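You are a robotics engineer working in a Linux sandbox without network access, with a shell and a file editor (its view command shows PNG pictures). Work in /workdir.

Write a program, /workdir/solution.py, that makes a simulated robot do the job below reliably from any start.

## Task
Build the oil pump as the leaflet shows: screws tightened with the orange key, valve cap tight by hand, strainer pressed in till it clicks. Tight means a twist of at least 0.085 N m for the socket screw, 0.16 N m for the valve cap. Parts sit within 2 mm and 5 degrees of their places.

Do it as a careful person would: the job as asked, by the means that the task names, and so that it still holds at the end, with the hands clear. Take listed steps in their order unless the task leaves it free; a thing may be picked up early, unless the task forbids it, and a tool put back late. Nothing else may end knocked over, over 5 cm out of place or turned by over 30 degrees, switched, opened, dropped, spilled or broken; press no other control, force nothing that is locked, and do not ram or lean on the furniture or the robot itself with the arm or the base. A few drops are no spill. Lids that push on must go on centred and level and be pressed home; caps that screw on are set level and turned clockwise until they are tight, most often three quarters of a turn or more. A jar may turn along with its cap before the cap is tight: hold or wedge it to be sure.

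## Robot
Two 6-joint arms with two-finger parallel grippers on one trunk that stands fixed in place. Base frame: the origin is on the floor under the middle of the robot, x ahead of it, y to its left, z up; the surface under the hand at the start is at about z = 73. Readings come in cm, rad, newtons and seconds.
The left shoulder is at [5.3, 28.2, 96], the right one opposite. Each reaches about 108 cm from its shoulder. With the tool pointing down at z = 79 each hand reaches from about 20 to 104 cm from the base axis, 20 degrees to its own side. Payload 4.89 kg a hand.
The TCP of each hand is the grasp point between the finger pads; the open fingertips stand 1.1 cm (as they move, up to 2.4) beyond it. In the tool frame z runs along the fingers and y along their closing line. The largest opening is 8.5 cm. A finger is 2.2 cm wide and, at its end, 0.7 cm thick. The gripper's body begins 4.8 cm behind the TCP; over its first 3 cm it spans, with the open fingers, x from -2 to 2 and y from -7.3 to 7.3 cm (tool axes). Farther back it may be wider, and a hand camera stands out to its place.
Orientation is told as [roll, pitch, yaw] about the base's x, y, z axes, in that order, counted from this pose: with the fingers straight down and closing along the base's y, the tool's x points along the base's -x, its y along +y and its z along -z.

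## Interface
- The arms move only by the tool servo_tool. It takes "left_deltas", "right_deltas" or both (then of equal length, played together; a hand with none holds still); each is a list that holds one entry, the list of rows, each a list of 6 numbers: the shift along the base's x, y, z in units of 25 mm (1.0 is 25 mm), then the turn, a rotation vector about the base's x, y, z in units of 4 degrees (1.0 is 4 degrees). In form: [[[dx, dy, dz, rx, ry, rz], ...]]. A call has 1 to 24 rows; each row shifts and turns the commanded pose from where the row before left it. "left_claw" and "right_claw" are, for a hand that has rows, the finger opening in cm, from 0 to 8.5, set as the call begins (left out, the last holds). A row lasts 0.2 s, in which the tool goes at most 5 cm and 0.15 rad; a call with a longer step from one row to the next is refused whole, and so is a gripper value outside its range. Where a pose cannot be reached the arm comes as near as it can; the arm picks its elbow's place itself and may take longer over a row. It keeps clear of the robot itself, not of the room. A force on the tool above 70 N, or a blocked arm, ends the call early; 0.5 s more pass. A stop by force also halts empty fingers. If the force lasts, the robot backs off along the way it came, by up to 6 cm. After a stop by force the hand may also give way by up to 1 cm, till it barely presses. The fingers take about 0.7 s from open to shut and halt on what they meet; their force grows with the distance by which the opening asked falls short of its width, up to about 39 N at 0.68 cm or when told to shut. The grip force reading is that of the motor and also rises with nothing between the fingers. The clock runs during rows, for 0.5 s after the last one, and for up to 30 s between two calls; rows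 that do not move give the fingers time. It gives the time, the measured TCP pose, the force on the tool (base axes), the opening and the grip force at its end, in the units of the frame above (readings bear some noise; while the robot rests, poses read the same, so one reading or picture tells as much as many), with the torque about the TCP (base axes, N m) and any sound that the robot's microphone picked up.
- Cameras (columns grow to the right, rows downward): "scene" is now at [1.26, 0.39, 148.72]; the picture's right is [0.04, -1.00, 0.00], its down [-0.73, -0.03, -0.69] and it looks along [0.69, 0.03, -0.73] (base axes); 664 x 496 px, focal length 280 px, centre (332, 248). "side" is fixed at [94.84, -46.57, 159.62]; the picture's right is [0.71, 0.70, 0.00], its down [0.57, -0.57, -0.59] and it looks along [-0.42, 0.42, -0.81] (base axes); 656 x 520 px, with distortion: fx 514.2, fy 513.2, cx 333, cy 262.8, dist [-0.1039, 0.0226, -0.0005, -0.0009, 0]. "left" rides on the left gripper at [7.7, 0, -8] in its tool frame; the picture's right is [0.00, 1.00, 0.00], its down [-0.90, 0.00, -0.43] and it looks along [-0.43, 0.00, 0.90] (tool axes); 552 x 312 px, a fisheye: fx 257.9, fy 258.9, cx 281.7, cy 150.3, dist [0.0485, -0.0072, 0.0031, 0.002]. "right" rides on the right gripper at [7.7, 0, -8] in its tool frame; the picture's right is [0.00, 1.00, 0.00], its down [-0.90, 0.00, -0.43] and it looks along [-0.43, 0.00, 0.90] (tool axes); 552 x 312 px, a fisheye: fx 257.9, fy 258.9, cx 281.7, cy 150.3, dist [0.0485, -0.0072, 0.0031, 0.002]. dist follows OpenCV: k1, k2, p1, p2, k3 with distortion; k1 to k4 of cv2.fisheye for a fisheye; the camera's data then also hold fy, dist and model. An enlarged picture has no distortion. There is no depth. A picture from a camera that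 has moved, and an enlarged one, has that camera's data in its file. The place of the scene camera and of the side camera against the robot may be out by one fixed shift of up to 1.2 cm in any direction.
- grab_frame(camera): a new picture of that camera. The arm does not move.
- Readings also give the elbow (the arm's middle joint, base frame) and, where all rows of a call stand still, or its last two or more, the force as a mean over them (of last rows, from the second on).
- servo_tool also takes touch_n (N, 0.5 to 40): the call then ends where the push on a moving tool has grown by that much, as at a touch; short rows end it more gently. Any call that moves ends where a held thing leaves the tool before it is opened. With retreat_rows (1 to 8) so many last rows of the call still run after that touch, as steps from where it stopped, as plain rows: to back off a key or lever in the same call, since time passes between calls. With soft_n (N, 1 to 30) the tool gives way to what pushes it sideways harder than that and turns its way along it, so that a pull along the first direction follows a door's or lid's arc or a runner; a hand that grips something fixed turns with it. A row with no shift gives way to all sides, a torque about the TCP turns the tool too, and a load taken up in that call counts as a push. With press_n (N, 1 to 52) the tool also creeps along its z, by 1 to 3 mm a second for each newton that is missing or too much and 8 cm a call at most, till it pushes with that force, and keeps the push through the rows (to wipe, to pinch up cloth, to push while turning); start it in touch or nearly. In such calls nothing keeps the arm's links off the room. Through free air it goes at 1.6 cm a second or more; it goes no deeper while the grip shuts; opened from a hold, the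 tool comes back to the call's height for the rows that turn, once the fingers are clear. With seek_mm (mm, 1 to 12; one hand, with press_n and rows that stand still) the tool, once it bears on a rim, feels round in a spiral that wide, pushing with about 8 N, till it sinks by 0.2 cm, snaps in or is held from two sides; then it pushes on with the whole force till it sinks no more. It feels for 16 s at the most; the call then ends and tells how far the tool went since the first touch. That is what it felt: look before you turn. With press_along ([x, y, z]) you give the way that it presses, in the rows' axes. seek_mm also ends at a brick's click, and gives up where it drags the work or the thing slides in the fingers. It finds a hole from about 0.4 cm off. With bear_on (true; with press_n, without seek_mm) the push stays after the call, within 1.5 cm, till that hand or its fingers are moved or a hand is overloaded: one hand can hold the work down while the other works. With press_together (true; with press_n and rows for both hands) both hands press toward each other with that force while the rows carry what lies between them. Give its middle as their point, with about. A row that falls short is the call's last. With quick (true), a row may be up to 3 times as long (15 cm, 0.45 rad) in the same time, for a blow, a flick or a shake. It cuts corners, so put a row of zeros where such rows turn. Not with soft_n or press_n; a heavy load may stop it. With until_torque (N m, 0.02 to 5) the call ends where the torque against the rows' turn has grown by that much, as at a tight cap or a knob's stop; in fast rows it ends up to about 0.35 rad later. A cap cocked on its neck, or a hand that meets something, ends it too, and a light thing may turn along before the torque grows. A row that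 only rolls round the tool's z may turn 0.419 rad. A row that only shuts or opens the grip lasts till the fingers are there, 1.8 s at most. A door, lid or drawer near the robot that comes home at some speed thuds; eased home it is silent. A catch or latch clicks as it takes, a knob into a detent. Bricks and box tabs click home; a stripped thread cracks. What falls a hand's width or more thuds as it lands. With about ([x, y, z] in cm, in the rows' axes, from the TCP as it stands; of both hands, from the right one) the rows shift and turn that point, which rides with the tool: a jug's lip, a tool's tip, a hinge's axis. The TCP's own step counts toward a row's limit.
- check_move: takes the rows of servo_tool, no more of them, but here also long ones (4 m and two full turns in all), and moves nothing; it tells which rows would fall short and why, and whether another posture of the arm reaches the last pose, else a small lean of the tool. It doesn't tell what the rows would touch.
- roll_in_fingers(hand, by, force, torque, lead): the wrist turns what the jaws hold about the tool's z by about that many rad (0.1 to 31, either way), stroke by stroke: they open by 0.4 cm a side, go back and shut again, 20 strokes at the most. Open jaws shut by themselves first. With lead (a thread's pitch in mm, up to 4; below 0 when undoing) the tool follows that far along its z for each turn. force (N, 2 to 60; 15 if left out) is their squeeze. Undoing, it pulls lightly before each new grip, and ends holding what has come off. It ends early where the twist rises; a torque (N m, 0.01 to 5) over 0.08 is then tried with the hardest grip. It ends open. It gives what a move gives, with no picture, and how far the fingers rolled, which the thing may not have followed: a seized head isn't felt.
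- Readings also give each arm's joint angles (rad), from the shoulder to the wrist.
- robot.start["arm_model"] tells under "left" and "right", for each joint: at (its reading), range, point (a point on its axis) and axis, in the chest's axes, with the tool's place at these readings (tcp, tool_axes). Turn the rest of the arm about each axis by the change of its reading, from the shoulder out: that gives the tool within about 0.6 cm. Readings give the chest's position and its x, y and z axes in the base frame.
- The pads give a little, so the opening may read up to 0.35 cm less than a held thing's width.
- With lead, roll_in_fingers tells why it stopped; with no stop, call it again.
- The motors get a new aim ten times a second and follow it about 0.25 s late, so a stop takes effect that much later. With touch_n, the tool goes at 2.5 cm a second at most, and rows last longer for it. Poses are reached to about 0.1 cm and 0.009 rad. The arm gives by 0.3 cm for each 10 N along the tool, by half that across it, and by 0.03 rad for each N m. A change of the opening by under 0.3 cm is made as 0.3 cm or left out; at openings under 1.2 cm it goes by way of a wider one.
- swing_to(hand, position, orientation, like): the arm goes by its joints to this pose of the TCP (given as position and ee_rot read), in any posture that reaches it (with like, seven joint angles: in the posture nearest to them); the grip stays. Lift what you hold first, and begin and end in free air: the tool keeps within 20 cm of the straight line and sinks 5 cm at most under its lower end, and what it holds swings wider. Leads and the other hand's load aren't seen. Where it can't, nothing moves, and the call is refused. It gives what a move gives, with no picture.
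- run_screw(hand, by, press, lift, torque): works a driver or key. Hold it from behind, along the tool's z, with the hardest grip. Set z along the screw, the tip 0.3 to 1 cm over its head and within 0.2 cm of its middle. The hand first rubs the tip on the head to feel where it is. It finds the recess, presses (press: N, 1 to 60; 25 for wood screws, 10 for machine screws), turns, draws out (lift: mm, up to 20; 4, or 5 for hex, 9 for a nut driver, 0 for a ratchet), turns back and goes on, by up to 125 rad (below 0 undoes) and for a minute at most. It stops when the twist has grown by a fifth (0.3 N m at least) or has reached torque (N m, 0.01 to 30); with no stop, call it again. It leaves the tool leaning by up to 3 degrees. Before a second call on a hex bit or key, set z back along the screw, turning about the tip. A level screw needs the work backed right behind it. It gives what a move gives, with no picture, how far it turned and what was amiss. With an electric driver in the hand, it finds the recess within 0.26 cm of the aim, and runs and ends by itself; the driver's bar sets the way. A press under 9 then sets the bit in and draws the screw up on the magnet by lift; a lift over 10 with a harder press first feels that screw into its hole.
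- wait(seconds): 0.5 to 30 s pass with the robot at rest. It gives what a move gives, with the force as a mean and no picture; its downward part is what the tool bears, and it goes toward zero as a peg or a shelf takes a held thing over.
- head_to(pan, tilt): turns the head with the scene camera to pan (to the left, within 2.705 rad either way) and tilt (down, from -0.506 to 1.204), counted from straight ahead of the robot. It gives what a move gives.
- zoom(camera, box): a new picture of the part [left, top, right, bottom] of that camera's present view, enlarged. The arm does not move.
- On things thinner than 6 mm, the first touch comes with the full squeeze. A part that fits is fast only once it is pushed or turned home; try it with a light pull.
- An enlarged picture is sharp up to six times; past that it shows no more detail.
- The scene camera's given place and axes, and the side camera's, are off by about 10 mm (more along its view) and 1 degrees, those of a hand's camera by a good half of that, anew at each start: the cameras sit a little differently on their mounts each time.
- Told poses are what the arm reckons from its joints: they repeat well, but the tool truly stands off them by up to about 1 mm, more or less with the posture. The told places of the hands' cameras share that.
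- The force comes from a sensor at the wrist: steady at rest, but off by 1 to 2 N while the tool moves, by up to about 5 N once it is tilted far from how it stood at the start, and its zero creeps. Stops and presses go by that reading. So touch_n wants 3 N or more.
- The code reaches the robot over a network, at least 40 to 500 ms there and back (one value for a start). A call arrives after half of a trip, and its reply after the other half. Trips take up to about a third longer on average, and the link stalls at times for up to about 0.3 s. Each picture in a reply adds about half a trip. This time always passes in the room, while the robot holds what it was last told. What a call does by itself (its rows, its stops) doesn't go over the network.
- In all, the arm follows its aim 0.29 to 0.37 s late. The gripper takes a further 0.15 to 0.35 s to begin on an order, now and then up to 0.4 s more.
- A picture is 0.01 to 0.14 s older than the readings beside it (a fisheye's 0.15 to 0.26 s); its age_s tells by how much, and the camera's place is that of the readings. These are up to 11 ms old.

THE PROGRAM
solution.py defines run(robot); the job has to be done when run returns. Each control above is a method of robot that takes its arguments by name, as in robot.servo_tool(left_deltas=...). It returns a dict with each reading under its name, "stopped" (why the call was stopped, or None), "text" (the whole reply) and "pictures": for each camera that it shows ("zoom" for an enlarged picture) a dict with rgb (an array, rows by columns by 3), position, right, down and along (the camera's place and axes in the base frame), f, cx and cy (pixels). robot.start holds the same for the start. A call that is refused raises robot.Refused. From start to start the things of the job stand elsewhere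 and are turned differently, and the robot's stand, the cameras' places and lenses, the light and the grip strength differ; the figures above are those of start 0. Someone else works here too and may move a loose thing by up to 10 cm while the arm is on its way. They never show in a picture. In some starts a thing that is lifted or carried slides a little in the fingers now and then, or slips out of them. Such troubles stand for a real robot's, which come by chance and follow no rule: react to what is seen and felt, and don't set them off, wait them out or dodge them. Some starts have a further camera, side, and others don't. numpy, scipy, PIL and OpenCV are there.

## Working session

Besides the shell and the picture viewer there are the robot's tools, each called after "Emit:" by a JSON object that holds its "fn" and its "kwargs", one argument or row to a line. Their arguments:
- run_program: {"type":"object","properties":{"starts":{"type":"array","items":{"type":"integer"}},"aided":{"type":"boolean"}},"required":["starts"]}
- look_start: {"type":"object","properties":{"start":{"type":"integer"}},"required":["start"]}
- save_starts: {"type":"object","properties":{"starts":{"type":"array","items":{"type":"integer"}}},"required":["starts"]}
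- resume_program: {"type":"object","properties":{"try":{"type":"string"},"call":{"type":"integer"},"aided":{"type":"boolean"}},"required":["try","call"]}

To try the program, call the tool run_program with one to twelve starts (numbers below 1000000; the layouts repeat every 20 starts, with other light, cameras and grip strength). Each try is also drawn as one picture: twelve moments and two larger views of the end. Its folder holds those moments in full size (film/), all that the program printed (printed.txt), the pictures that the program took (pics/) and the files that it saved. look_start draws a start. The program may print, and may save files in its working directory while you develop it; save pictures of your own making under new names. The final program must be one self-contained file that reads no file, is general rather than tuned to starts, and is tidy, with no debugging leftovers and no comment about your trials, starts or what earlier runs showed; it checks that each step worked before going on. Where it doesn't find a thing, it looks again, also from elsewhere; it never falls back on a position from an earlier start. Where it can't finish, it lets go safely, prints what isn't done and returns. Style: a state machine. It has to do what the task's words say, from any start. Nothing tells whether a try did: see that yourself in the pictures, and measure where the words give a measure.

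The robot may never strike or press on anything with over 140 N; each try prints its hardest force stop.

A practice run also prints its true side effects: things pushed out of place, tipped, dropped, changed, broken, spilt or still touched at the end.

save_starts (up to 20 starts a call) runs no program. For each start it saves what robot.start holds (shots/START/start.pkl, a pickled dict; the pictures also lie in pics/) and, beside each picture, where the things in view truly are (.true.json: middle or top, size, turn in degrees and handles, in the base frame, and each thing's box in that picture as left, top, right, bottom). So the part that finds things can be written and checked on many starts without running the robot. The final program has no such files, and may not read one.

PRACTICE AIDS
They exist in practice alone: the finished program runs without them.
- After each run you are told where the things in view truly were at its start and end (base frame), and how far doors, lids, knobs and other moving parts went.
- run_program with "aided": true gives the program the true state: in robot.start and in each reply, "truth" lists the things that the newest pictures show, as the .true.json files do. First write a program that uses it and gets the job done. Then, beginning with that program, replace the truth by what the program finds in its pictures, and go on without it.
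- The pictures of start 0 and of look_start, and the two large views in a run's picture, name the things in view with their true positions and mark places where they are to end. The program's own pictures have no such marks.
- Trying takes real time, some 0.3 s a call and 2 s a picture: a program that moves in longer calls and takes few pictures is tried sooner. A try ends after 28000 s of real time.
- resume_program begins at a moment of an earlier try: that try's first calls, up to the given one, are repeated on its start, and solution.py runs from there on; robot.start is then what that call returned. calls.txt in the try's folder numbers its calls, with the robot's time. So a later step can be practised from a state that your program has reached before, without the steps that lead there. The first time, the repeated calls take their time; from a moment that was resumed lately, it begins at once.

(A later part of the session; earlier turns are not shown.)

Emit:
{"fn": "run_program", "kwargs": {
  "starts": [5,8,10,11,14,15,18,19,22,37]
}}

```text
start 5: the program ran to its end; ended at 2216 s after 902 calls; force stops 0; side effects: none; picture: runs/013_start5/film.png
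truly, at the start (base frame, cm): oil pump middle [57.0, 13.5, 76.0], turned -90.0 degrees; long-shafted pump gear middle [68.5, 51.2, 77.1], turned 29.0 degrees; short-shafted pump gear middle [63.2, 36.2, 76.0], turned -173.0 degrees; locating pin middle [50.2, -26.5, 74.2], turned -90.0 degrees; locating pin middle [51.1, -20.0, 75.1], turned -5.0 degrees; pump cover middle [70.0, -8.3, 75.0], turned 97.0 degrees; relief plunger middle [56.1, 25.2, 75.2], turned -21.0 degrees; relief spring middle [47.7, 35.8, 74.6], turned -164.0 degrees; socket screw middle [52.2, -14.0, 74.3], turned -49.0 degrees; socket screw middle [59.3, -18.6, 74.3], turned 150.0 degrees; socket screw middle [56.4, -27.1, 73.4], turned -98.0 degrees; valve cap middle [70.4, 42.6, 75.2], turned -143.0 degrees; oil strainer middle [56.2, 53.2, 75.0], turned -8.0 degrees; t-handled hex key middle [64.6, -17.9, 79.0], turned -94.0 degrees; pump gear parts board middle [61.0, 39.0, 74.0], turned -90.0 degrees; pump cover parts board middle [61.0, -10.7, 75.4], turned -94.0 degrees
truly, at the end (base frame, cm): oil pump middle [57.0, 13.5, 76.0], turned -90.0 degrees; long-shafted pump gear middle [57.0, 15.0, 78.2], turned -10.0 degrees; short-shafted pump gear middle [57.0, 12.0, 77.1], turned 101.0 degrees; locating pin middle [58.9, 17.1, 77.8], turned -1.0 degrees; locating pin middle [58.9, 9.9, 77.8], turned 104.0 degrees; pump cover middle [57.0, 13.5, 78.2], turned -90.0 degrees; relief plunger middle [57.0, 19.9, 78.0], turned -16.0 degrees; relief spring middle [57.0, 19.9, 78.8], turned 177.0 degrees; socket screw middle [55.1, 17.3, 78.0], turned -91.0 degrees; socket screw middle [59.2, 13.5, 78.0], turned 141.0 degrees; socket screw middle [55.1, 9.7, 78.0], turned 29.0 degrees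; valve cap middle [57.0, 19.9, 79.5], turned -130.0 degrees; oil strainer middle [57.0, 6.9, 79.4], turned -60.0 degrees; yellow test lead middle [60.3, -33.0, 73.3]; t-handled hex key middle [64.6, -18.0, 79.0], turned 87.0 degrees; blue test lead middle [60.3, -39.0, 73.3]
The pump is built.

start 8: the program ran to its end; ended at 1640 s after 683 calls; force stops 0; side effects: none; picture: runs/013_start8/film.png
truly, at the start (base frame, cm): oil pump middle [65.8, 0.4, 76.0], turned 86.0 degrees; long-shafted pump gear middle [69.4, 38.7, 76.2], turned 165.0 degrees; short-shafted pump gear middle [76.7, 17.6, 76.0], turned -52.0 degrees; locating pin middle [65.3, -26.1, 75.1], turned -8.0 degrees; locating pin middle [67.9, -41.6, 74.2], turned -154.0 degrees; pump cover middle [73.7, -23.2, 75.3], turned -161.0 degrees; relief plunger middle [60.8, 12.1, 76.1], turned -29.0 degrees; relief spring middle [84.1, 19.1, 74.6], turned 98.0 degrees; socket screw middle [57.4, -22.4, 73.4], turned 61.0 degrees; socket screw middle [65.2, -31.4, 74.3], turned 106.0 degrees; socket screw middle [61.1, -36.4, 74.3], turned 79.0 degrees; valve cap middle [70.8, 21.6, 75.2], turned 116.0 degrees; oil strainer middle [82.6, 28.8, 75.9], turned -154.0 degrees; t-handled hex key middle [75.0, -34.0, 79.0], turned -90.0 degrees; yellow test lead middle [70.3, -48.0, 73.3]; pump cover parts board middle [71.0, -27.0, 75.4], turned -90.0 degrees
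truly, at the end (base frame, cm): oil pump middle [65.8, 0.4, 76.0], turned 86.0 degrees; long-shafted pump gear middle [65.7, -1.1, 78.2], turned 119.0 degrees; short-shafted pump gear middle [65.9, 2.0, 77.1], turned -106.0 degrees; locating pin middle [64.2, 4.2, 77.8], turned 74.0 degrees; locating pin middle [63.7, -3.0, 77.8], turned -54.0 degrees; pump cover middle [65.9, 0.5, 78.2], turned 86.0 degrees; relief plunger middle [65.3, -6.0, 78.0], turned -41.0 degrees; relief spring middle [65.3, -5.9, 78.8], turned 76.0 degrees; socket screw middle [67.4, -3.5, 78.0], turned -5.0 degrees; socket screw middle [63.6, 0.6, 78.0], turned -91.0 degrees; socket screw middle [68.0, 4.1, 78.0], turned 32.0 degrees; valve cap middle [65.3, -6.0, 79.5], turned 150.0 degrees; oil strainer middle [66.3, 7.0, 79.4], turned -175.0 degrees; t-handled hex key middle [75.0, -33.9, 79.0], turned -89.0 degrees; pump gear parts board middle [71.0, 24.0, 74.0], turned -90.0 degrees; pump cover parts board middle [71.0, -27.0, 75.4], turned -90.0 degrees
The pump is built.

start 10: the program ran to its end; ended at 2015 s after 858 calls; force stops 0; side effects: none; picture: runs/013_start10/film.png
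truly, at the start (base frame, cm): oil pump middle [56.2, 3.6, 76.0], turned -112.0 degrees; long-shafted pump gear middle [53.5, 30.5, 76.2], turned -22.0 degrees; short-shafted pump gear middle [55.0, 40.5, 76.0], turned -17.0 degrees; locating pin middle [56.5, -31.4, 75.1], turned 73.0 degrees; locating pin middle [73.2, -7.2, 74.2], turned 51.0 degrees; pump cover middle [71.0, -19.3, 75.3], turned 171.0 degrees; relief plunger middle [77.7, 25.4, 76.1], turned 58.0 degrees; relief spring middle [71.9, 28.1, 75.5], turned -135.0 degrees; socket screw middle [56.4, -19.6, 74.3], turned 36.0 degrees; socket screw middle [55.8, -25.9, 74.3], turned 33.0 degrees; socket screw middle [63.6, -32.8, 74.3], turned 82.0 degrees; valve cap middle [75.8, 33.0, 75.2], turned 103.0 degrees; oil strainer middle [71.9, 39.2, 75.9], turned 76.0 degrees; t-handled hex key middle [70.0, -29.0, 79.0], turned -90.0 degrees; pump cover parts board middle [66.0, -22.0, 75.4], turned -90.0 degrees; pump gear parts board middle [66.7, 29.0, 74.0], turned -86.0 degrees
truly, at the end (base frame, cm): oil pump middle [56.2, 3.6, 76.0], turned -112.0 degrees; long-shafted pump gear middle [56.7, 5.0, 78.2], turned -45.0 degrees; short-shafted pump gear middle [55.6, 2.2, 77.1], turned -125.0 degrees; locating pin middle [59.3, 6.3, 77.8], turned 142.0 degrees; locating pin middle [56.6, -0.4, 77.8], turned 100.0 degrees; pump cover middle [56.2, 3.6, 78.2], turned -112.0 degrees; relief plunger middle [58.6, 9.6, 78.0], turned 34.0 degrees; relief spring middle [58.6, 9.5, 78.8], turned -148.0 degrees; socket screw middle [58.2, 2.8, 78.0], turned -23.0 degrees; socket screw middle [53.0, 0.8, 78.0], turned 16.0 degrees; socket screw middle [55.8, 7.9, 78.0], turned -106.0 degrees; valve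 cap middle [58.6, 9.6, 79.5], turned 109.0 degrees; oil strainer middle [53.7, -2.5, 79.4], turned 28.0 degrees; t-handled hex key middle [70.0, -29.1, 79.0], turned -89.0 degrees; yellow test lead middle [65.3, -43.0, 73.3]; pump gear parts board middle [66.7, 29.0, 74.0], turned -86.0 degrees
The pump is built.

start 11: the program ran to its end; ended at 639 s after 311 calls; force stops 0; side effects: none; picture: runs/013_start11/film.png
truly, at the start (base frame, cm): oil pump middle [66.9, 9.4, 76.0], turned 71.0 degrees; long-shafted pump gear middle [73.9, 37.7, 77.1], turned 173.0 degrees; short-shafted pump gear middle [84.6, 26.4, 76.0], turned 12.0 degrees; locating pin middle [67.1, -7.5, 75.1], turned 153.0 degrees; locating pin middle [74.9, -18.6, 75.1], turned 48.0 degrees; pump cover middle [80.7, -7.0, 75.2], turned 17.0 degrees; relief plunger middle [72.7, 45.5, 76.1], turned 21.0 degrees; relief spring middle [64.8, 42.6, 75.5], turned -144.0 degrees; socket screw middle [73.3, -12.7, 74.3], turned 80.0 degrees; socket screw middle [76.9, -24.7, 74.3], turned -39.0 degrees; socket screw middle [62.9, -30.1, 73.4], turned 93.0 degrees; valve cap middle [86.1, 40.4, 75.2], turned -15.0 degrees; oil strainer middle [85.2, 48.1, 75.9], turned 174.0 degrees; t-handled hex key middle [82.1, -23.1, 79.0], turned -86.0 degrees; pump gear parts board middle [76.5, 36.5, 74.0], turned -90.0 degrees; pump cover parts board middle [77.6, -16.4, 75.4], turned -86.0 degrees
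truly, at the end (base frame, cm): oil pump middle [66.9, 9.4, 76.0], turned 71.0 degrees; long-shafted pump gear middle [66.4, 8.0, 78.2], turned 150.0 degrees; short-shafted pump gear middle [67.4, 10.8, 77.1], turned -29.0 degrees; locating pin middle [66.3, 13.4, 77.8], turned -152.0 degrees; locating pin middle [63.9, 6.6, 77.8], turned 114.0 degrees; pump cover middle [66.9, 9.4, 78.2], turned 71.0 degrees; relief plunger middle [72.7, 45.5, 76.1], turned 21.0 degrees; relief spring middle [64.8, 42.6, 75.5], turned -144.0 degrees; socket screw middle [73.3, -12.7, 74.3], turned 80.0 degrees; socket screw middle [52.9, 5.2, 73.4], turned -169.0 degrees; socket screw middle [62.9, -30.1, 73.4], turned 93.0 degrees; valve cap middle [86.1, 40.4, 75.2], turned -15.0 degrees; oil strainer middle [85.2, 48.1, 75.9], turned 174.0 degrees
Giving up: there is no free place to lay the part down
Not done: screw 1, screw 2, screw 3, screw 1 tight, screw 2 tight, screw 3 tight, key back in its post, plunger, spring, valve cap, strainer

start 14: the program ran to its end; ended at 2634 s after 1162 calls; force stops 0; side effects: none; picture: runs/013_start14/film.png
truly, at the start (base frame, cm): oil pump middle [69.6, 3.1, 76.0], turned 13.0 degrees; long-shafted pump gear middle [68.6, 30.6, 77.1], turned 111.0 degrees; short-shafted pump gear middle [64.2, 14.7, 75.1], turned -121.0 degrees; locating pin middle [57.6, -27.4, 74.2], turned 109.0 degrees; locating pin middle [69.4, -31.4, 75.1], turned 174.0 degrees; pump cover middle [80.0, -18.3, 75.0], turned 17.0 degrees; relief plunger middle [68.0, 22.8, 76.1], turned -16.0 degrees; relief spring middle [70.4, 14.9, 74.6], turned -166.0 degrees; socket screw middle [71.1, -18.7, 74.3], turned -130.0 degrees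; socket screw middle [69.6, -25.4, 74.3], turned 102.0 degrees; socket screw middle [72.1, -29.0, 74.3], turned -48.0 degrees; valve cap middle [84.4, 29.9, 74.5], turned 89.0 degrees; oil strainer middle [73.5, 41.5, 75.9], turned -19.0 degrees; t-handled hex key middle [75.0, -29.0, 79.0], turned -90.0 degrees; pump cover parts board middle [71.0, -22.0, 75.4], turned -90.0 degrees; yellow test lead middle [70.3, -43.0, 73.3]
truly, at the end (base frame, cm): 
Giving up: the part does not go in
Not done: valve cap, strainer

start 15: the program ran to its end; ended at 1209 s after 807 calls; force stops 0; side effects: none; picture: runs/013_start15/film.png
truly, at the start (base frame, cm): oil pump middle [67.0, -1.5, 76.0], turned -90.0 degrees; long-shafted pump gear middle [57.7, 17.6, 76.2], turned 86.0 degrees; short-shafted pump gear middle [75.0, 33.2, 76.0], turned 70.0 degrees; locating pin middle [76.7, -40.8, 74.2], turned -63.0 degrees; locating pin middle [68.9, -18.8, 75.1], turned 172.0 degrees; pump cover middle [79.7, -21.5, 75.0], turned 38.0 degrees; relief plunger middle [68.4, 22.5, 76.1], turned 44.0 degrees; relief spring middle [84.1, 20.1, 74.6], turned -99.0 degrees; socket screw middle [70.5, -23.4, 74.3], turned 12.0 degrees; socket screw middle [61.1, -31.8, 74.3], turned -24.0 degrees; socket screw middle [60.7, -37.0, 74.3], turned -106.0 degrees; valve cap middle [76.2, 22.4, 75.2], turned -63.0 degrees; oil strainer middle [82.2, 27.5, 75.9], turned -169.0 degrees; pump gear parts board middle [71.0, 24.0, 74.0], turned -90.0 degrees; t-handled hex key middle [75.0, -34.0, 79.0], turned -90.0 degrees; pump cover parts board middle [71.0, -27.0, 75.4], turned -90.0 degrees
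truly, at the end (base frame, cm): oil pump middle [67.0, -1.5, 76.0], turned -90.0 degrees; long-shafted pump gear middle [67.0, 0.0, 78.2], turned 75.0 degrees; short-shafted pump gear middle [67.0, -3.0, 77.1], turned -23.0 degrees; locating pin middle [68.9, 2.1, 77.8], turned -124.0 degrees; locating pin middle [68.9, -5.1, 77.8], turned -87.0 degrees; pump cover middle [67.0, -1.5, 78.2], turned -90.0 degrees; relief plunger middle [68.4, 22.5, 76.1], turned 44.0 degrees; relief spring middle [84.1, 20.1, 74.6], turned -99.0 degrees; socket screw middle [65.1, -5.3, 78.5], turned 0.0 degrees; socket screw middle [69.2, -1.5, 78.5], turned -122.0 degrees; socket screw middle [65.1, 2.3, 78.5], turned -61.0 degrees; valve cap middle [76.2, 22.4, 75.2], turned -63.0 degrees; oil strainer middle [82.2, 27.5, 75.9], turned -169.0 degrees; t-handled hex key middle [52.6, 5.7, 75.1], turned -21.0 degrees; pump gear parts board middle [71.0, 24.0, 74.0], turned -90.0 degrees; pump cover parts board middle [71.0, -27.0, 75.4], turned -90.0 degrees
Giving up: no key is to be seen
Not done: screw 1 tight, screw 2 tight, screw 3 tight, key back in its post, plunger, spring, valve cap, strainer

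start 18: the program ran to its end; ended at 2147 s after 794 calls; force stops 0; side effects: none; picture: runs/013_start18/film.png
truly, at the start (base frame, cm): oil pump middle [59.8, 4.1, 76.0], turned 33.0 degrees; long-shafted pump gear middle [55.6, 34.7, 77.1], turned -13.0 degrees; short-shafted pump gear middle [52.9, 21.8, 75.1], turned -83.0 degrees; locating pin middle [53.3, -35.3, 74.2], turned -84.0 degrees; locating pin middle [63.9, -12.5, 75.1], turned -101.0 degrees; pump cover middle [74.3, -19.3, 75.1], turned -148.0 degrees; relief plunger middle [56.3, 43.1, 75.2], turned 154.0 degrees; relief spring middle [74.2, 14.1, 74.6], turned 82.0 degrees; socket screw middle [50.6, -21.3, 73.4], turned 127.0 degrees; socket screw middle [56.7, -29.0, 74.3], turned -7.0 degrees; socket screw middle [56.3, -31.9, 74.3], turned -4.0 degrees; valve cap middle [77.3, 32.4, 75.2], turned 17.0 degrees; oil strainer middle [67.1, 38.5, 75.9], turned -169.0 degrees; t-handled hex key middle [70.0, -29.0, 79.0], turned -90.0 degrees; pump cover parts board middle [66.0, -22.0, 75.4], turned -90.0 degrees; yellow test lead middle [65.3, -43.0, 73.3]
truly, at the end (base frame, cm): oil pump middle [59.8, 4.1, 76.0], turned 33.0 degrees; long-shafted pump gear middle [58.5, 3.3, 78.2], turned -39.0 degrees; short-shafted pump gear middle [61.1, 5.0, 77.1], turned -59.0 degrees; locating pin middle [55.8, 3.8, 77.8], turned -44.0 degrees; locating pin middle [61.8, 7.7, 77.8], turned -89.0 degrees; pump cover middle [59.8, 4.2, 78.2], turned 33.0 degrees; relief plunger middle [54.4, 0.7, 78.0], turned 109.0 degrees; relief spring middle [54.4, 0.7, 78.8], turned 63.0 degrees; socket screw middle [57.6, 0.5, 78.0], turned 45.0 degrees; socket screw middle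 [64.0, 4.6, 78.0], turned -75.0 degrees; socket screw middle [58.6, 6.0, 78.0], turned 5.0 degrees; valve cap middle [54.4, 0.7, 79.5], turned -7.0 degrees; oil strainer middle [65.3, 7.7, 79.4], turned 162.0 degrees; t-handled hex key middle [70.0, -29.0, 79.0], turned 90.0 degrees; pump gear parts board middle [66.0, 29.0, 74.0], turned -90.0 degrees; yellow test lead middle [65.3, -43.0, 73.3]
The pump is built.

start 19: the program ran to its end; ended at 733 s after 432 calls; force stops 0; side effects: none; picture: runs/013_start19/film.png
truly, at the start (base frame, cm): oil pump middle [61.1, -9.6, 76.0], turned -22.0 degrees; long-shafted pump gear middle [49.7, 15.5, 77.1], turned -69.0 degrees; short-shafted pump gear middle [47.6, 31.7, 76.0], turned -46.0 degrees; locating pin middle [50.4, -30.8, 75.1], turned 38.0 degrees; locating pin middle [50.9, -20.8, 75.1], turned 48.0 degrees; pump cover middle [62.7, -26.2, 75.3], turned -170.0 degrees; relief plunger middle [74.2, 19.7, 75.2], turned 166.0 degrees; relief spring middle [68.6, 5.5, 74.6], turned 131.0 degrees; socket screw middle [48.1, -33.4, 73.9], turned 159.0 degrees; socket screw middle [59.0, -37.8, 74.3], turned -74.0 degrees; socket screw middle [57.0, -42.5, 74.3], turned -15.0 degrees; valve cap middle [71.8, 15.7, 75.2], turned -34.0 degrees; oil strainer middle [67.3, 29.1, 75.9], turned -3.0 degrees; t-handled hex key middle [65.0, -39.0, 79.0], turned -90.0 degrees; pump gear parts board middle [60.0, 21.3, 74.0], turned -86.0 degrees; pump cover parts board middle [61.0, -32.0, 75.4], turned -90.0 degrees
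truly, at the end (base frame, cm): oil pump middle [61.1, -9.6, 76.0], turned -23.0 degrees; long-shafted pump gear middle [59.7, -9.0, 78.2], turned -100.0 degrees; short-shafted pump gear middle [62.5, -10.1, 77.1], turned -68.0 degrees; locating pin middle [65.1, -9.2, 77.8], turned 18.0 degrees; locating pin middle [58.5, -6.4, 77.8], turned 18.0 degrees; pump cover middle [61.0, -9.6, 78.2], turned -23.0 degrees; relief plunger middle [74.2, 19.7, 75.2], turned 166.0 degrees; relief spring middle [68.6, 5.5, 74.6], turned 131.0 degrees; socket screw middle [40.1, -2.9, 73.4], turned 6.0 degrees; socket screw middle [41.6, -7.4, 73.4], turned 17.0 degrees; socket screw middle [56.9, -9.9, 78.5], turned 27.0 degrees; valve cap middle [71.8, 15.7, 75.2], turned -34.0 degrees; oil strainer middle [67.3, 29.1, 75.9], turned -3.0 degrees; pump cover parts board middle [61.0, -32.0, 75.4], turned -90.0 degrees; pump gear parts board middle [60.0, 21.3, 74.0], turned -86.0 degrees; red test lead middle [60.3, 40.0, 73.3]
Giving up: the right arm finds no clear way
Not done: screw 2, screw 3, screw 1 tight, screw 2 tight, screw 3 tight, key back in its post, plunger, spring, valve cap, strainer

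start 22: the program ran to its end; ended at 1582 s after 609 calls; force stops 0; side effects: none; picture: runs/013_start22/film.png
truly, at the start (base frame, cm): oil pump middle [62.8, 4.4, 76.0], turned 23.0 degrees; long-shafted pump gear middle [63.2, 43.4, 76.2], turned 108.0 degrees; short-shafted pump gear middle [59.1, 31.1, 76.0], turned -78.0 degrees; locating pin middle [82.1, -9.6, 75.1], turned 84.0 degrees; locating pin middle [59.8, -19.4, 75.1], turned 145.0 degrees; pump cover middle [72.8, -11.1, 74.8], turned 35.0 degrees; relief plunger middle [76.0, 29.5, 76.1], turned 28.0 degrees; relief spring middle [79.6, 29.9, 75.5], turned 165.0 degrees; socket screw middle [69.1, -22.7, 74.3], turned -102.0 degrees; socket screw middle [62.9, -29.7, 74.3], turned 31.0 degrees; socket screw middle [58.8, -34.3, 73.8], turned 127.0 degrees; valve cap middle [78.7, 35.0, 75.2], turned 154.0 degrees; oil strainer middle [70.7, 40.5, 75.9], turned 16.0 degrees; pump gear parts board middle [70.5, 30.0, 74.0], turned -87.0 degrees; red test lead middle [70.3, 50.0, 73.3]; t-handled hex key middle [75.2, -29.2, 79.0], turned -89.0 degrees
truly, at the end (base frame, cm): oil pump middle [62.8, 4.4, 76.0], turned 23.0 degrees; long-shafted pump gear middle [61.4, 3.8, 78.2], turned 65.0 degrees; short-shafted pump gear middle [64.2, 5.0, 77.1], turned -71.0 degrees; locating pin middle [58.7, 4.8, 77.8], turned 102.0 degrees; locating pin middle [65.4, 7.6, 77.8], turned 167.0 degrees; pump cover middle [62.8, 4.4, 78.2], turned 23.0 degrees; relief plunger middle [56.9, 1.9, 78.0], turned 10.0 degrees; relief spring middle [56.9, 1.9, 78.8], turned 145.0 degrees; socket screw middle [67.0, 4.1, 78.0], turned -3.0 degrees; socket screw middle [60.0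, 1.2, 78.0], turned -123.0 degrees; socket screw middle [61.9, 6.4, 78.0], turned -77.0 degrees; valve cap middle [56.9, 1.9, 79.5], turned 131.0 degrees; oil strainer middle [68.9, 7.0, 79.4], turned -13.0 degrees; t-handled hex key middle [75.4, -29.1, 79.0], turned -88.0 degrees; pump gear parts board middle [70.5, 30.0, 74.0], turned -87.0 degrees; yellow test lead middle [70.3, -43.0, 73.3]
The pump is built.

start 37: the program ran to its end; ended at 2151 s after 964 calls; force stops 0; side effects: none; picture: runs/013_start37/film.png
truly, at the start (base frame, cm): oil pump middle [57.0, 8.5, 76.0], turned -90.0 degrees; long-shafted pump gear middle [54.3, 18.8, 75.0], turned -171.0 degrees; short-shafted pump gear middle [76.4, 30.3, 74.7], turned 87.0 degrees; locating pin middle [70.6, -3.3, 73.4], turned 7.0 degrees; locating pin middle [51.9, -15.7, 75.1], turned 149.0 degrees; pump cover middle [71.4, -19.8, 74.5], turned -109.0 degrees; relief plunger middle [66.4, 24.9, 76.1], turned -88.0 degrees; relief spring middle [64.5, 19.9, 74.6], turned 37.0 degrees; socket screw middle [60.5, -18.3, 74.3], turned -157.0 degrees; socket screw middle [49.8, -20.2, 74.3], turned -93.0 degrees; socket screw middle [49.8, -26.3, 74.3], turned 180.0 degrees; valve cap middle [65.9, 31.9, 75.2], turned 62.0 degrees; oil strainer middle [76.0, 41.8, 74.4], turned 61.0 degrees; t-handled hex key middle [65.0, -24.0, 79.0], turned -90.0 degrees; pump cover parts board middle [61.0, -17.0, 75.4], turned -90.0 degrees; pump gear parts board middle [61.5, 35.4, 74.0], turned -93.0 degrees
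truly, at the end (base frame, cm): oil pump middle [57.1, 8.6, 76.0], turned -91.0 degrees; long-shafted pump gear middle [57.1, 10.1, 78.2], turned 98.0 degrees; short-shafted pump gear middle [57.1, 7.1, 77.1], turned -12.0 degrees; locating pin middle [59.0, 5.0, 77.8], turned -176.0 degrees; locating pin middle [59.1, 12.1, 77.8], turned -143.0 degrees; pump cover middle [57.1, 8.6, 78.2], turned -91.0 degrees; relief plunger middle [57.2, 15.0, 78.0], turned -98.0 degrees; relief spring middle [57.2, 15.0, 78.8], turned 30.0 degrees; socket screw middle [55.3, 12.4, 78.0], turned -80.0 degrees; socket screw middle [55.2, 4.8, 78.0], turned 11.0 degrees; socket screw middle [59.3, 8.5, 78.0], turned -14.0 degrees; valve cap middle [57.2, 15.0, 79.5], turned 90.0 degrees; oil strainer middle [57.1, 2.0, 79.4], turned 134.0 degrees; t-handled hex key middle [65.0, -24.1, 79.0], turned -90.0 degrees; yellow test lead middle [60.3, -38.0, 73.3]; blue test lead middle [60.3, -44.0, 73.3]
The pump is built.
```

```bash
cd /workdir && cp -r src src_v13; for s in 5 8 10 11 14 15 18 19 22 37; do echo "== $s $(tail -1 runs/013_start$s/log.txt)"; grep -E "PRINT|BUG" runs/013_start$s/log.txt | sed -E 's/^\[[0-9]+ [0-9]+\] PRINT //' | cut -c1-150 | uniq -c | head -24; done
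```

```text
== 5 [902 2216] peak MB 268 cpu 168.20 wall 3320.00
      1 pin 1: the right arm was stopped: stopped in row 12 (right hand): the held thing left the tool; the commanded pose is now the measured one
      1 screw 3: the load has slipped from the right hand
      1 screw 3: the right arm was stopped: stopped in row 4 (right hand): the held thing left the tool; the commanded pose is now the measured one
      2 screw 2 tight: the screw did not turn on: the bit has found no recess
      1 screw 3 tight: the screw did not turn on: the bit has found no recess
      1 screw 3 tight: the right arm was stopped: stopped in row 12 (right hand): the held thing left the tool; the commanded pose is now the measured one
      1 screw 3 tight: the screw did not turn on: the bit has found no recess
      1 plunger: the load has slipped from the left hand
      1 The pump is built.
== 8 [683 1640] peak MB 268 cpu 109.54 wall 2570.78
      1 screw 1: the fingers shut to 0.00 cm instead of 0.58 cm
      1 The pump is built.
== 10 [858 2015] peak MB 268 cpu 177.12 wall 2854.65
      1 The pump is built.
== 11 [311 638] peak MB 268 cpu 124.81 wall 865.99
      1 short gear: the part does not go in
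      1 screw 1: the fingers shut to 1.52 cm instead of 1.00 cm
      1 screw 1: the part leaves the other hand no room
      1 screw 1: the hands cannot meet
      1 screw 1: there is no free place to lay the part down
      2 screw 1: the hands cannot meet
      1 screw 1: there is no free place to lay the part down
      2 screw 1: the hands cannot meet
      1 screw 1: there is no free place to lay the part down
      1 Giving up: there is no free place to lay the part down
      1 Not done: screw 1, screw 2, screw 3, screw 1 tight, screw 2 tight, screw 3 tight, key back in its post, plunger, spring, valve cap, strainer
== 14 [1162 2634] peak MB 268 cpu 196.99 wall 4155.22
      1 short gear: the load has slipped from the left hand
      1 screw 1: the part is no longer where it was
      1 screw 3: the right arm was stopped: stopped in row 4 (right hand): the held thing left the tool; the commanded pose is now the measured one
      1 screw 1 tight: the right arm was stopped: stopped in row 11 (right hand): the held thing left the tool; the commanded pose is now the measured one
      1 screw 1 tight: the left arm was stopped: stopped in row 8 (left hand): the held thing left the tool; the commanded pose is now the measured one
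      1 screw 1 tight: the screw did not turn on: the bit has found no recess
      1 screw 2 tight: the load has slipped from the left hand
      1 valve cap: the load has slipped from the left hand
      4 valve cap: the part does not go in
      1 valve cap: the left arm was stopped: stopped in row 17 (left hand): the held thing left the tool; the commanded pose is now the measured one
      1 valve cap: the left arm was stopped: stopped in row 4 (left hand): the held thing left the tool; the commanded pose is now the measured one
      3 valve cap: the part does not go in
      1 Giving up: the part does not go in
      1 Not done: valve cap, strainer
== 15 [807 1208] peak MB 268 cpu 169.30 wall 1629.80
      1 pin 1: the right arm was stopped: stopped in row 8 (right hand): the held thing left the tool; the commanded pose is now the measured one
      1 screw 1: the right arm was stopped: stopped in row 5 (right hand): the held thing left the tool; the commanded pose is now the measured one
      1 screw 3: the fingers shut to 0.00 cm instead of 0.58 cm
      1 screw 1 tight: the right arm was stopped: stopped in row 6 (right hand): the held thing left the tool; the commanded pose is now the measured one
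      2 screw 1 tight: no key is to be seen
      1 Giving up: no key is to be seen
      1 Not done: screw 1 tight, screw 2 tight, screw 3 tight, key back in its post, plunger, spring, valve cap, strainer
== 18 [794 2147] peak MB 267 cpu 135.19 wall 3160.50
      1 pin 1: the load has slipped from the right hand
      1 screw 3: the load has slipped from the left hand
      1 screw 2 tight: the right arm was stopped: stopped in row 24 (right hand): the held thing left the tool; the commanded pose is now the measured one
      1 screw 2 tight: the fingers shut to 0.00 cm instead of 0.54 cm
      1 screw 3 tight: the screw did not turn on: the bit has found no recess
      1 The pump is built.
== 19 [432 733] peak MB 267 cpu 83.91 wall 1023.79
      1 short gear: the part does not go in
      1 screw 2: the part cannot be made out in the hand
      1 screw 2: the fingers shut to 0.00 cm instead of 1.00 cm
      8 screw 2: the right arm finds no clear way
      1 Giving up: the right arm finds no clear way
      1 Not done: screw 2, screw 3, screw 1 tight, screw 2 tight, screw 3 tight, key back in its post, plunger, spring, valve cap, strainer
== 22 [609 1582] peak MB 267 cpu 92.30 wall 2532.24
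      1 screw 1 tight: the screw did not turn on: the bit has found no recess
      1 The pump is built.
== 37 [964 2151] peak MB 268 cpu 197.12 wall 3207.32
      1 long gear: the part does not come free
      1 screw 3: the fingers shut to 0.00 cm instead of 0.58 cm
      1 screw 2 tight: the screw did not turn on: the bit has found no recess
      3 strainer: no click was heard
      1 The pump is built.
```

```bash
cd /workdir && L() { awk -v a=$2 -v b=$3 '{n=substr($1,2)+0} n>=a&&n<=b' runs/013_start$1/log.txt | sed -E 's/stopped in row [0-9]+ \((left|right) hand\): //; s/ +/ /g' | cut -c1-170; }; declare -f L > dev/L.sh; L 11 0 150 | head -70; echo ...; L 11 215 300
```

```text
[0 0] ## CALIBRATE cpu 0
[18 28] calibrate left [-0.22 -0.02 -0.42] [ 0.79 0.61 -0.33] [66.92 9.3 73.04] 71.88
[29 52] calibrate right [-0.38 0.15 0.42] [ 0.48 -0.22 0.2 ] [66.92 9.42 73.08] 71.15
[29 52] ## SURVEY cpu 7
[54 75] spot cover ['1.28']
[54 75] spot pin ['1.13', '1.04']
[54 75] spot screw ['1.00', '0.98', '0.91', '0.65']
[54 75] take_stock cover 2[80.6 -7. 75.2] pin 3[ 74.8 -18.7 75.1] screw 4[ 76.9 -24.8 74.3] screw 5[ 62.8 -30.2 73.5] pin 6[67.1 -7.5 75.1] screw 7[ 73.4 -12.7 73.9]
[54 75] spot long gear ['0.77', '0.73', '0.55', '0.49']
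[54 75] spot short gear ['0.85']
[54 75] spot cap ['0.93']
[54 75] spot strainer ['0.88', '0.44', '0.40']
[54 75] spot plunger ['0.80', '0.57', '0.56', '0.51', '0.50', '0.48']
[54 75] spot spring ['1.13']
[54 75] take_stock strainer 8[85.5 47.7 75.9] short gear 9[84.7 26.5 76. ] cap 10[86. 40.5 75.4] long gear 11[73.9 37.8 77.1] spring 12[64.7 42.5 76. ] plunger 13[72.6 45
[54 75] ## long gear FIND cpu 34
[60 110] examine long gear 11 0.78 [74.11 37.64 77.1 ] ax[0. 0. 1.] 0
[60 110] ## long gear PICK cpu 36
[60 110] choose_grip left TOP w 1.20 open 2.40 lean 0 worth 0.00
[66 122] close_on left 1.20 T [ 0.01 -0. 6.73] [ 0. 0. -1.]
[67 124] ## long gear OFFER l cpu 36
[69 128] look_at_base 0.72 [-0.04 -0.1 ]
[70 128] look_at_load 0.03 [ 0.03 -0.01 -0. ] 0deg
[72 132] look_at_base 0.74 [ 0.04 -0.01]
[73 132] look_at_load 0.02 [-0.02 0.01 0. ] 0deg
[74 134] ## long gear FIT l cpu 36
[75 138] < servo l {'touch_n': 4} [66.5, 7.93, 81.73] [0.3, -0.2, 0.7] touch
[77 141] < servo l {'press_n': 6} [66.5, 7.91, 81.72] [-0.7, -0.6, 5.4] 
[77 141] lower [ 0.03 -0.02 -0.09]
[79 145] ## long gear CHECK cpu 36
[80 145] look_at_base 0.76 [-0.02 0.03]
[81 145] inspect 1 0.96 [ 0.02 0. -0.09]
[81 145] ## short gear FIND cpu 37
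[88 156] examine short gear 9 0.69 [84.65 26.31 76. ] ax[-0. -0. 1.] 0
[88 156] ## short gear PICK cpu 39
[88 156] choose_grip left TOP w 1.20 open 2.40 lean 0 worth 0.00
[94 168] close_on left 1.20 T [ 0.06 -0. 5.29] [ 0. 0. -1.]
[95 171] ## short gear OFFER l cpu 39
[97 174] look_at_base 0.82 [0.04 0. ]
[98 174] look_at_load 0.05 [-0.01 -0.05 -0. ] 0deg
[100 178] look_at_base 0.80 [-0.01 -0. ]
[101 178] look_at_load 0.02 [-0.01 -0.01 -0. ] 0deg
[102 180] ## short gear FIT l cpu 39
[103 183] < servo l {'touch_n': 4} [67.43, 10.77, 81.83] [0.7, 0.6, 1.2] touch
[104 184] < servo l {'touch_n': 4} [67.45, 10.78, 81.78] [0.8, 0.1, 0.7] touch
[105 187] < servo l {'press_n': 4} [67.44, 10.73, 81.7] [1.4, 0.3, 3.9] 
[106 189] < servo l {'touch_n': 4} [67.49, 10.76, 81.65] [2.8, 0.7, 1.0] touch
[107 190] < servo l {'touch_n': 4} [67.49, 10.76, 81.65] [1.5, 0.3, 1.8] touch
[108 195] < servo l {'press_n': 4} [67.44, 10.83, 81.51] [0.7, 0.7, 3.3] 
[109 196] < servo l {'touch_n': 4} [67.48, 10.86, 81.41] [1.3, 0.2, 0.7] touch
[110 198] < servo l {'touch_n': 4} [67.47, 10.85, 81.4] [0.6, 0.3, 0.9] touch
[111 208] < servo l {'press_n': 8, 'seek_mm': 3} [67.42, 11.04, 81.06] [1.7, -0.7, 1.1] it sank and bears again, or is held from two sides
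[112 210] < servo l {'touch_n': 4} [67.43, 11.04, 81.06] [0.8, -0.6, 1.1] touch
[113 211] < servo l {'touch_n': 4} [67.43, 11.04, 81.06] [1.0, -0.5, 1.1] touch
[116 215] < servo l {'touch_n': 4} [67.48, 11.02, 81.21] [0.8, 0.2, 0.2] touch
[117 217] < servo l {'touch_n': 4} [67.47, 11.01, 81.19] [0.9, 0.0, 1.3] touch
[120 221] < servo l {'touch_n': 4} [67.42, 11.02, 81.52] [0.4, -0.5, 0.9] touch
[121 222] < servo l {'touch_n': 4} [67.45, 11.06, 81.47] [2.1, -0.5, -0.2] touch
[124 227] < servo l {'touch_n': 4} [67.37, 11.04, 81.75] [0.5, -0.6, 0.0] touch
[125 228] < servo l {'touch_n': 4} [67.37, 11.03, 81.74] [0.3, -1.0, 0.9] touch
[128 233] < servo l {'touch_n': 4} [67.42, 11.05, 81.75] [0.5, 0.0, 0.7] touch
[129 234] < servo l {'touch_n': 4} [67.42, 11.05, 81.75] [0.6, -0.2, 1.3] touch
[132 239] < servo l {'touch_n': 4} [67.4, 10.99, 81.74] [0.2, -0.7, 0.8] touch
[133 240] < servo l {'touch_n': 4} [67.39, 10.99, 81.74] [0.2, -0.9, 0.4] touch
[133 240] PRINT short gear: the part does not go in
[133 240] ## short gear RECOVER l cpu 39
[135 244] ## short gear MEASURE l cpu 40
[138 253] sight_load 0.92 [ 0.63 -0. -0.15] 12deg
[141 261] sight_load 0.79 [ 0.61 0. -0.22] 12deg
[142 266] measure [ 0.66 -0.06 5.1 ] [-0.21 0. -0.98]
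...
[219 390] examine cover 2 1.21 [80.71 -6.97 75.29] ax[-0.01 0.19 0.98] 0
[219 390] ## cover PICK cpu 50
[219 390] choose_grip right TOP w 5.60 open 6.80 lean 11 worth 0.00
[225 403] close_on right 5.60 T [-0.06 -0. 2.13] [ 0. 0. -1.]
[226 406] ## cover OFFER r cpu 50
[228 410] look_at_base 0.86 [0.03 0. ]
[229 410] look_at_load 0.05 [-0. -0.05 0.01] 0deg
[231 412] look_at_base 0.85 [0.02 0. ]
[232 412] look_at_load 0.04 [0.03 0.02 0.03] 0deg
[233 414] ## cover FIT r cpu 51
[234 420] < servo r {'touch_n': 4} [66.91, 9.45, 79.81] [-0.1, 0.3, 0.6] touch
[235 421] < servo r {'touch_n': 4} [66.89, 9.46, 79.81] [0.3, 0.9, -0.5] touch
[236 423] < servo r {'press_n': 12} [66.9, 9.47, 79.78] [-1.8, -0.4, 10.4] 
[236 423] lower [ 0.02 0.04 -0.06]
[238 428] ## cover CHECK cpu 51
[239 428] look_at_base 0.77 [-0.05 0.02]
[240 428] inspect 1 1.26 [-0.01 -0.01 -0.02]
[240 428] ## screw 1 FIND cpu 51
[247 438] examine screw 4 0.88 [ 77. -24.69 74.38] ax[0.05 0.97 0.23] 0
[247 438] ## screw 1 PICK cpu 52
[247 438] choose_grip right ROUGH w 1.97 open 3.17 lean 0 worth 0.47
[253 450] close_on right 1.96 T [-0.56 -0.95 2.28] [ 0. 0.97 -0.23]
[254 452] ## screw 1 LAY_DOWN r cpu 53
[256 459] < servo r {'touch_n': 4} [55.47, -13.79, 75.58] [-0.1, 0.0, 1.0] touch
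[257 460] < servo r {'touch_n': 4} [55.47, -13.79, 75.59] [0.3, -0.1, 0.8] touch
[259 464] lay_down [ 56.01 -13.92 73.52] ax[0.06 0.98 0.19]
[259 464] ## screw 1 FIND cpu 53
[266 473] examine screw 14 0.92 [ 56.01 -14. 73.44] ax[0.07 0.98 0.18] 0
[266 473] ## screw 1 PICK cpu 54
[266 473] choose_grip right FLANK w 0.58 open 1.78 lean 0 worth 1.11
[272 487] close_on right 0.48 T [-0.18 -0. 2.24] [-0.98 0. -0.19]
[273 489] ## screw 1 HAND_OVER r cpu 55
[281 503] sight_load 0.66 [ 0.63 -0.02 -0.15] 3deg
[287 520] PRINT screw 1: the fingers shut to 1.52 cm instead of 1.00 cm
[287 520] ## screw 1 RECOVER r cpu 57
[289 524] ## screw 1 HAND_OVER r cpu 57
[298 541] sight_load 0.67 [-0.4 -0.06 0.09] 11deg
[298 541] PRINT screw 1: the part leaves the other hand no room
[298 541] ## screw 1 RECOVER r cpu 61
[299 545] ## screw 1 HAND_OVER r cpu 61
[300 549] PRINT screw 1: the hands cannot meet
[300 549] ## screw 1 RECOVER r cpu 72
```

```bash
cd /workdir && . dev/L.sh; for s in 5 8 10 14 15 18 19 22 37; do echo "== $s"; L $s 0 9999 | awk '/## short gear FIT/{f=1;next} /##/{f=0} f' | sed -E 's/< servo//; s/\[[0-9.-]+, [0-9.-]+, ([0-9.]+)\] \[/\1 [/; s/\{.touch_n.: [0-9]+\}//' | head -12 | tr '\n' ';' | cut -c1-700; echo; done; echo; grep -h -B0 -A0 "sight_load" runs/013_start*/log.txt >/dev/null; for s in 5 8 10 11 14 15 18 19 22 37; do L $s 0 9999 | awk -v s=$s '/##/{t=$4" "$5" "$6} /sight_load/&&t~/HAND/{printf "%s %s: %s %s %s %s %s %s | ", s, t, $1,$4,$5,$6,$7,$8$9}'; echo; done | sed 's/HAND_OVER//g'
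```

```text
== 5
[107 179]  l  80.21 [-0.5, 0.1, 0.7] touch;[108 180]  l  80.21 [0.2, -0.3, 0.2] touch;[109 182]  l {'press_n': 6} 80.21 [-1.3, 0.5, 5.1] ;[109 182] lower [0.03 0.02 0.02];

== 8
[107 164]  l  82.01 [0.5, 0.8, 0.7] touch;[108 165]  l  82.0 [1.1, 0.6, 1.2] touch;[109 168]  l {'press_n': 4} 82.0 [0.9, 0.8, 2.8] ;[110 169]  l  81.96 [0.1, 1.0, 1.3] touch;[111 170]  l  81.96 [0.5, 0.6, 1.0] touch;[112 175]  l {'press_n': 4} 80.91 [2.6, -0.3, 0.7] ;[113 176]  l  80.45 [1.1, 1.3, -0.4] touch;[114 178]  l  80.42 [1.0, 1.1, 1.6] touch;[115 179]  l {'press_n': 6} 80.42 [2.9, 0.7, 4.6] ;[115 179] lower [ 0.04 -0.04 0.1 ];

== 10
[107 190]  l  80.26 [0.8, -0.4, 0.4] touch;[108 192]  l  80.25 [0.5, 0.2, 0.4] touch;[109 193]  l {'press_n': 6} 80.25 [-0.6, 0.5, 4.8] ;[109 193] lower [ 0.05 0.03 -0.01];

== 14
[132 203]  l {'press_n': 6} 80.26 [-0.2, 0.0, 5.3] ;[132 203] lower [ 0.05 0.01 -0.05];

== 15
[103 184]  l  81.85 [0.1, -0.7, 2.0] touch;[104 185]  l  81.84 [-0.2, -0.8, 1.7] touch;[105 188]  l {'press_n': 4} 80.92 [0.5, -0.8, -0.5] ;[106 190]  l  80.33 [-0.5, -0.6, 1.0] touch;[107 192]  l  80.33 [-0.2, -0.2, 1.0] touch;[108 193]  l {'press_n': 6} 80.33 [-1.5, 0.7, 4.8] ;[108 193] lower [ 0.01 -0. 0.06];

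== 18
[107 200]  l  80.32 [-0.7, 0.3, 0.3] touch;[108 201]  l  80.32 [-0.8, 0.3, 0.9] touch;[109 203]  l {'press_n': 6} 80.31 [-1.9, 0.9, 4.9] ;[109 203] lower [0.02 0. 0.04];

== 19
[119 180]  l  81.91 [0.6, -0.2, 0.5] touch;[120 182]  l  81.89 [0.6, -0.1, 0.7] touch;[121 184]  l {'press_n': 4} 81.86 [-0.7, 0.1, 2.7] ;[122 186]  l  81.82 [0.6, -0.2, -0.3] touch;[123 187]  l  81.82 [0.5, -0.6, -0.4] touch;[124 192]  l {'press_n': 4} 81.82 [0.5, -0.5, 2.5] ;[125 193]  l  81.79 [0.6, -0.4, 0.2] touch;[126 194]  l  81.79 [0.7, 0.2, -0.1] touch;[127 209]  l {'press_n': 8, 'seek_mm': 3} 81.21 [0.0, -1.0, 0.2] it sank and bears again, or is held from two sides;[128 211]  l  81.18 [0.0, -0.4, 0.6] touch;[129 212]  l  81.18 [0.2, -0.6, 0.4] touch;[132 216]  l  81.35 [0.7, -0.3, -0.1] touch;

== 22
[107 166]  l  80.32 [0.5, -0.6, 1.3] touch;[108 168]  l  80.31 [0.3, -0.8, 1.3] touch;[109 169]  l {'press_n': 6} 80.31 [-1.2, 0.3, 5.0] ;[109 169] lower [ 0.06 -0.02 0.04];

== 37
[172 286]  r  81.63 [0.2, 0.6, 0.4] touch;[173 288]  r  81.58 [0.1, 0.4, -1.3] touch;[174 291]  r {'press_n': 4} 80.14 [0.5, -0.2, -0.5] ;[176 293]  r {'press_n': 6} 80.12 [-0.1, 0.1, 4.5] ;[176 293] lower [-0.01 -0.01 -0.11];


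5 pin 2 : [191 0.93 [-0.1 -0.09 0.1 ]0deg | 5 screw 1 : [282 0.91 [-0.07 -0.12 0.16] 3deg | 5 screw 2 : [326 0.77 [0.05 0.04 0.03] 2deg | 5 screw 3 : [471 0.86 [-0.05 0.07 0.11] 1deg | 
8 screw 1 : [272 0.87 [-0.07 -0.05 0.02] 4deg | 8 screw 2 : [336 0.98 [-0.21 0.04 -0.03] 2deg | 8 screw 3 : [402 0.81 [-0.09 -0.06 -0.08] 0deg | 
10 screw 1 : [239 0.86 [ 0.02 0.02 -0.04]0deg | 10 screw 2 : [281 0.85 [ 0.08 -0.01 0.07]2deg | 10 screw 3 : [342 0.86 [ 0.01 0.01 -0.02]1deg | 
11 screw 1 : [281 0.66 [ 0.63 -0.02 -0.15]3deg | 11 screw 1 : [298 0.67 [-0.4 -0.06 0.09] 11deg | 
14 screw 1 : [275 0.88 [-0.08 -0.01 0.07] 4deg | 14 screw 2 : [358 0.93 [-0. -0.03 0.07] 4deg | 14 screw 3 : [461 0.92 [-0.01 -0.03 0.08] 2deg | 
15 screw 1 : [285 0.93 [-0.01 -0.03 0.22] 5deg | 15 screw 2 : [347 0.92 [-0.03 -0.02 0.19] 0deg | 15 screw 3 : [418 0.94 [-0.21 -0.01 0.09] 3deg | 
18 screw 1 : [271 0.87 [-0.05 -0.03 -0.02] 1deg | 18 screw 2 : [333 0.90 [-0.18 -0.06 -0.17] 8deg | 18 screw 3 : [405 0.92 [ 0.11 -0.03 0.04]1deg | 
19 screw 1 : [284 0.76 [-0. -0.13 0.02] 1deg | 19 screw 2 : [347 0.69 [ 0.09 -0.04 -0.24]7deg | 19 screw 2 : [389 0.81 [-0.19 -0.13 0.22] 3deg | 19 screw 2 : [406 0.75 [ 0.34 0.1 -0.46]2deg | 
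22 screw 1 : [236 0.85 [0.06 0.02 0.07] 4deg | 22 screw 2 : [280 0.90 [-0.11 -0.02 -0.02] 1deg | 22 screw 3 : [322 0.89 [ 0.01 -0. -0.09]0deg | 
37 long gear : [111 0.83 [ 0.02 -0.09 0.] | 37 short gear : [156 0.64 [ 0.22 0.11 -0.05]0deg | 37 pin 2 : [230 0.97 [0.3 0.04 0.02] 1deg | 37 screw 1 : [325 0.93 [ 0.01 0.05 -0.01]2deg | 37 screw 2 : [369 0.92 [-0.09 0.04 0.04] 2deg | 37 screw 3 : [429 0.94 [-0.11 0.01 -0. ]1deg | 37 strainer  l: [723 0.77 [0.1 0.07 0.82] 12deg | 37 strainer  r: [795 0.89 [-0.32 0.03 0.55] 10deg | 37 strainer  l: [864 0.75 [0.09 0.07 0.65] 10deg | 
```

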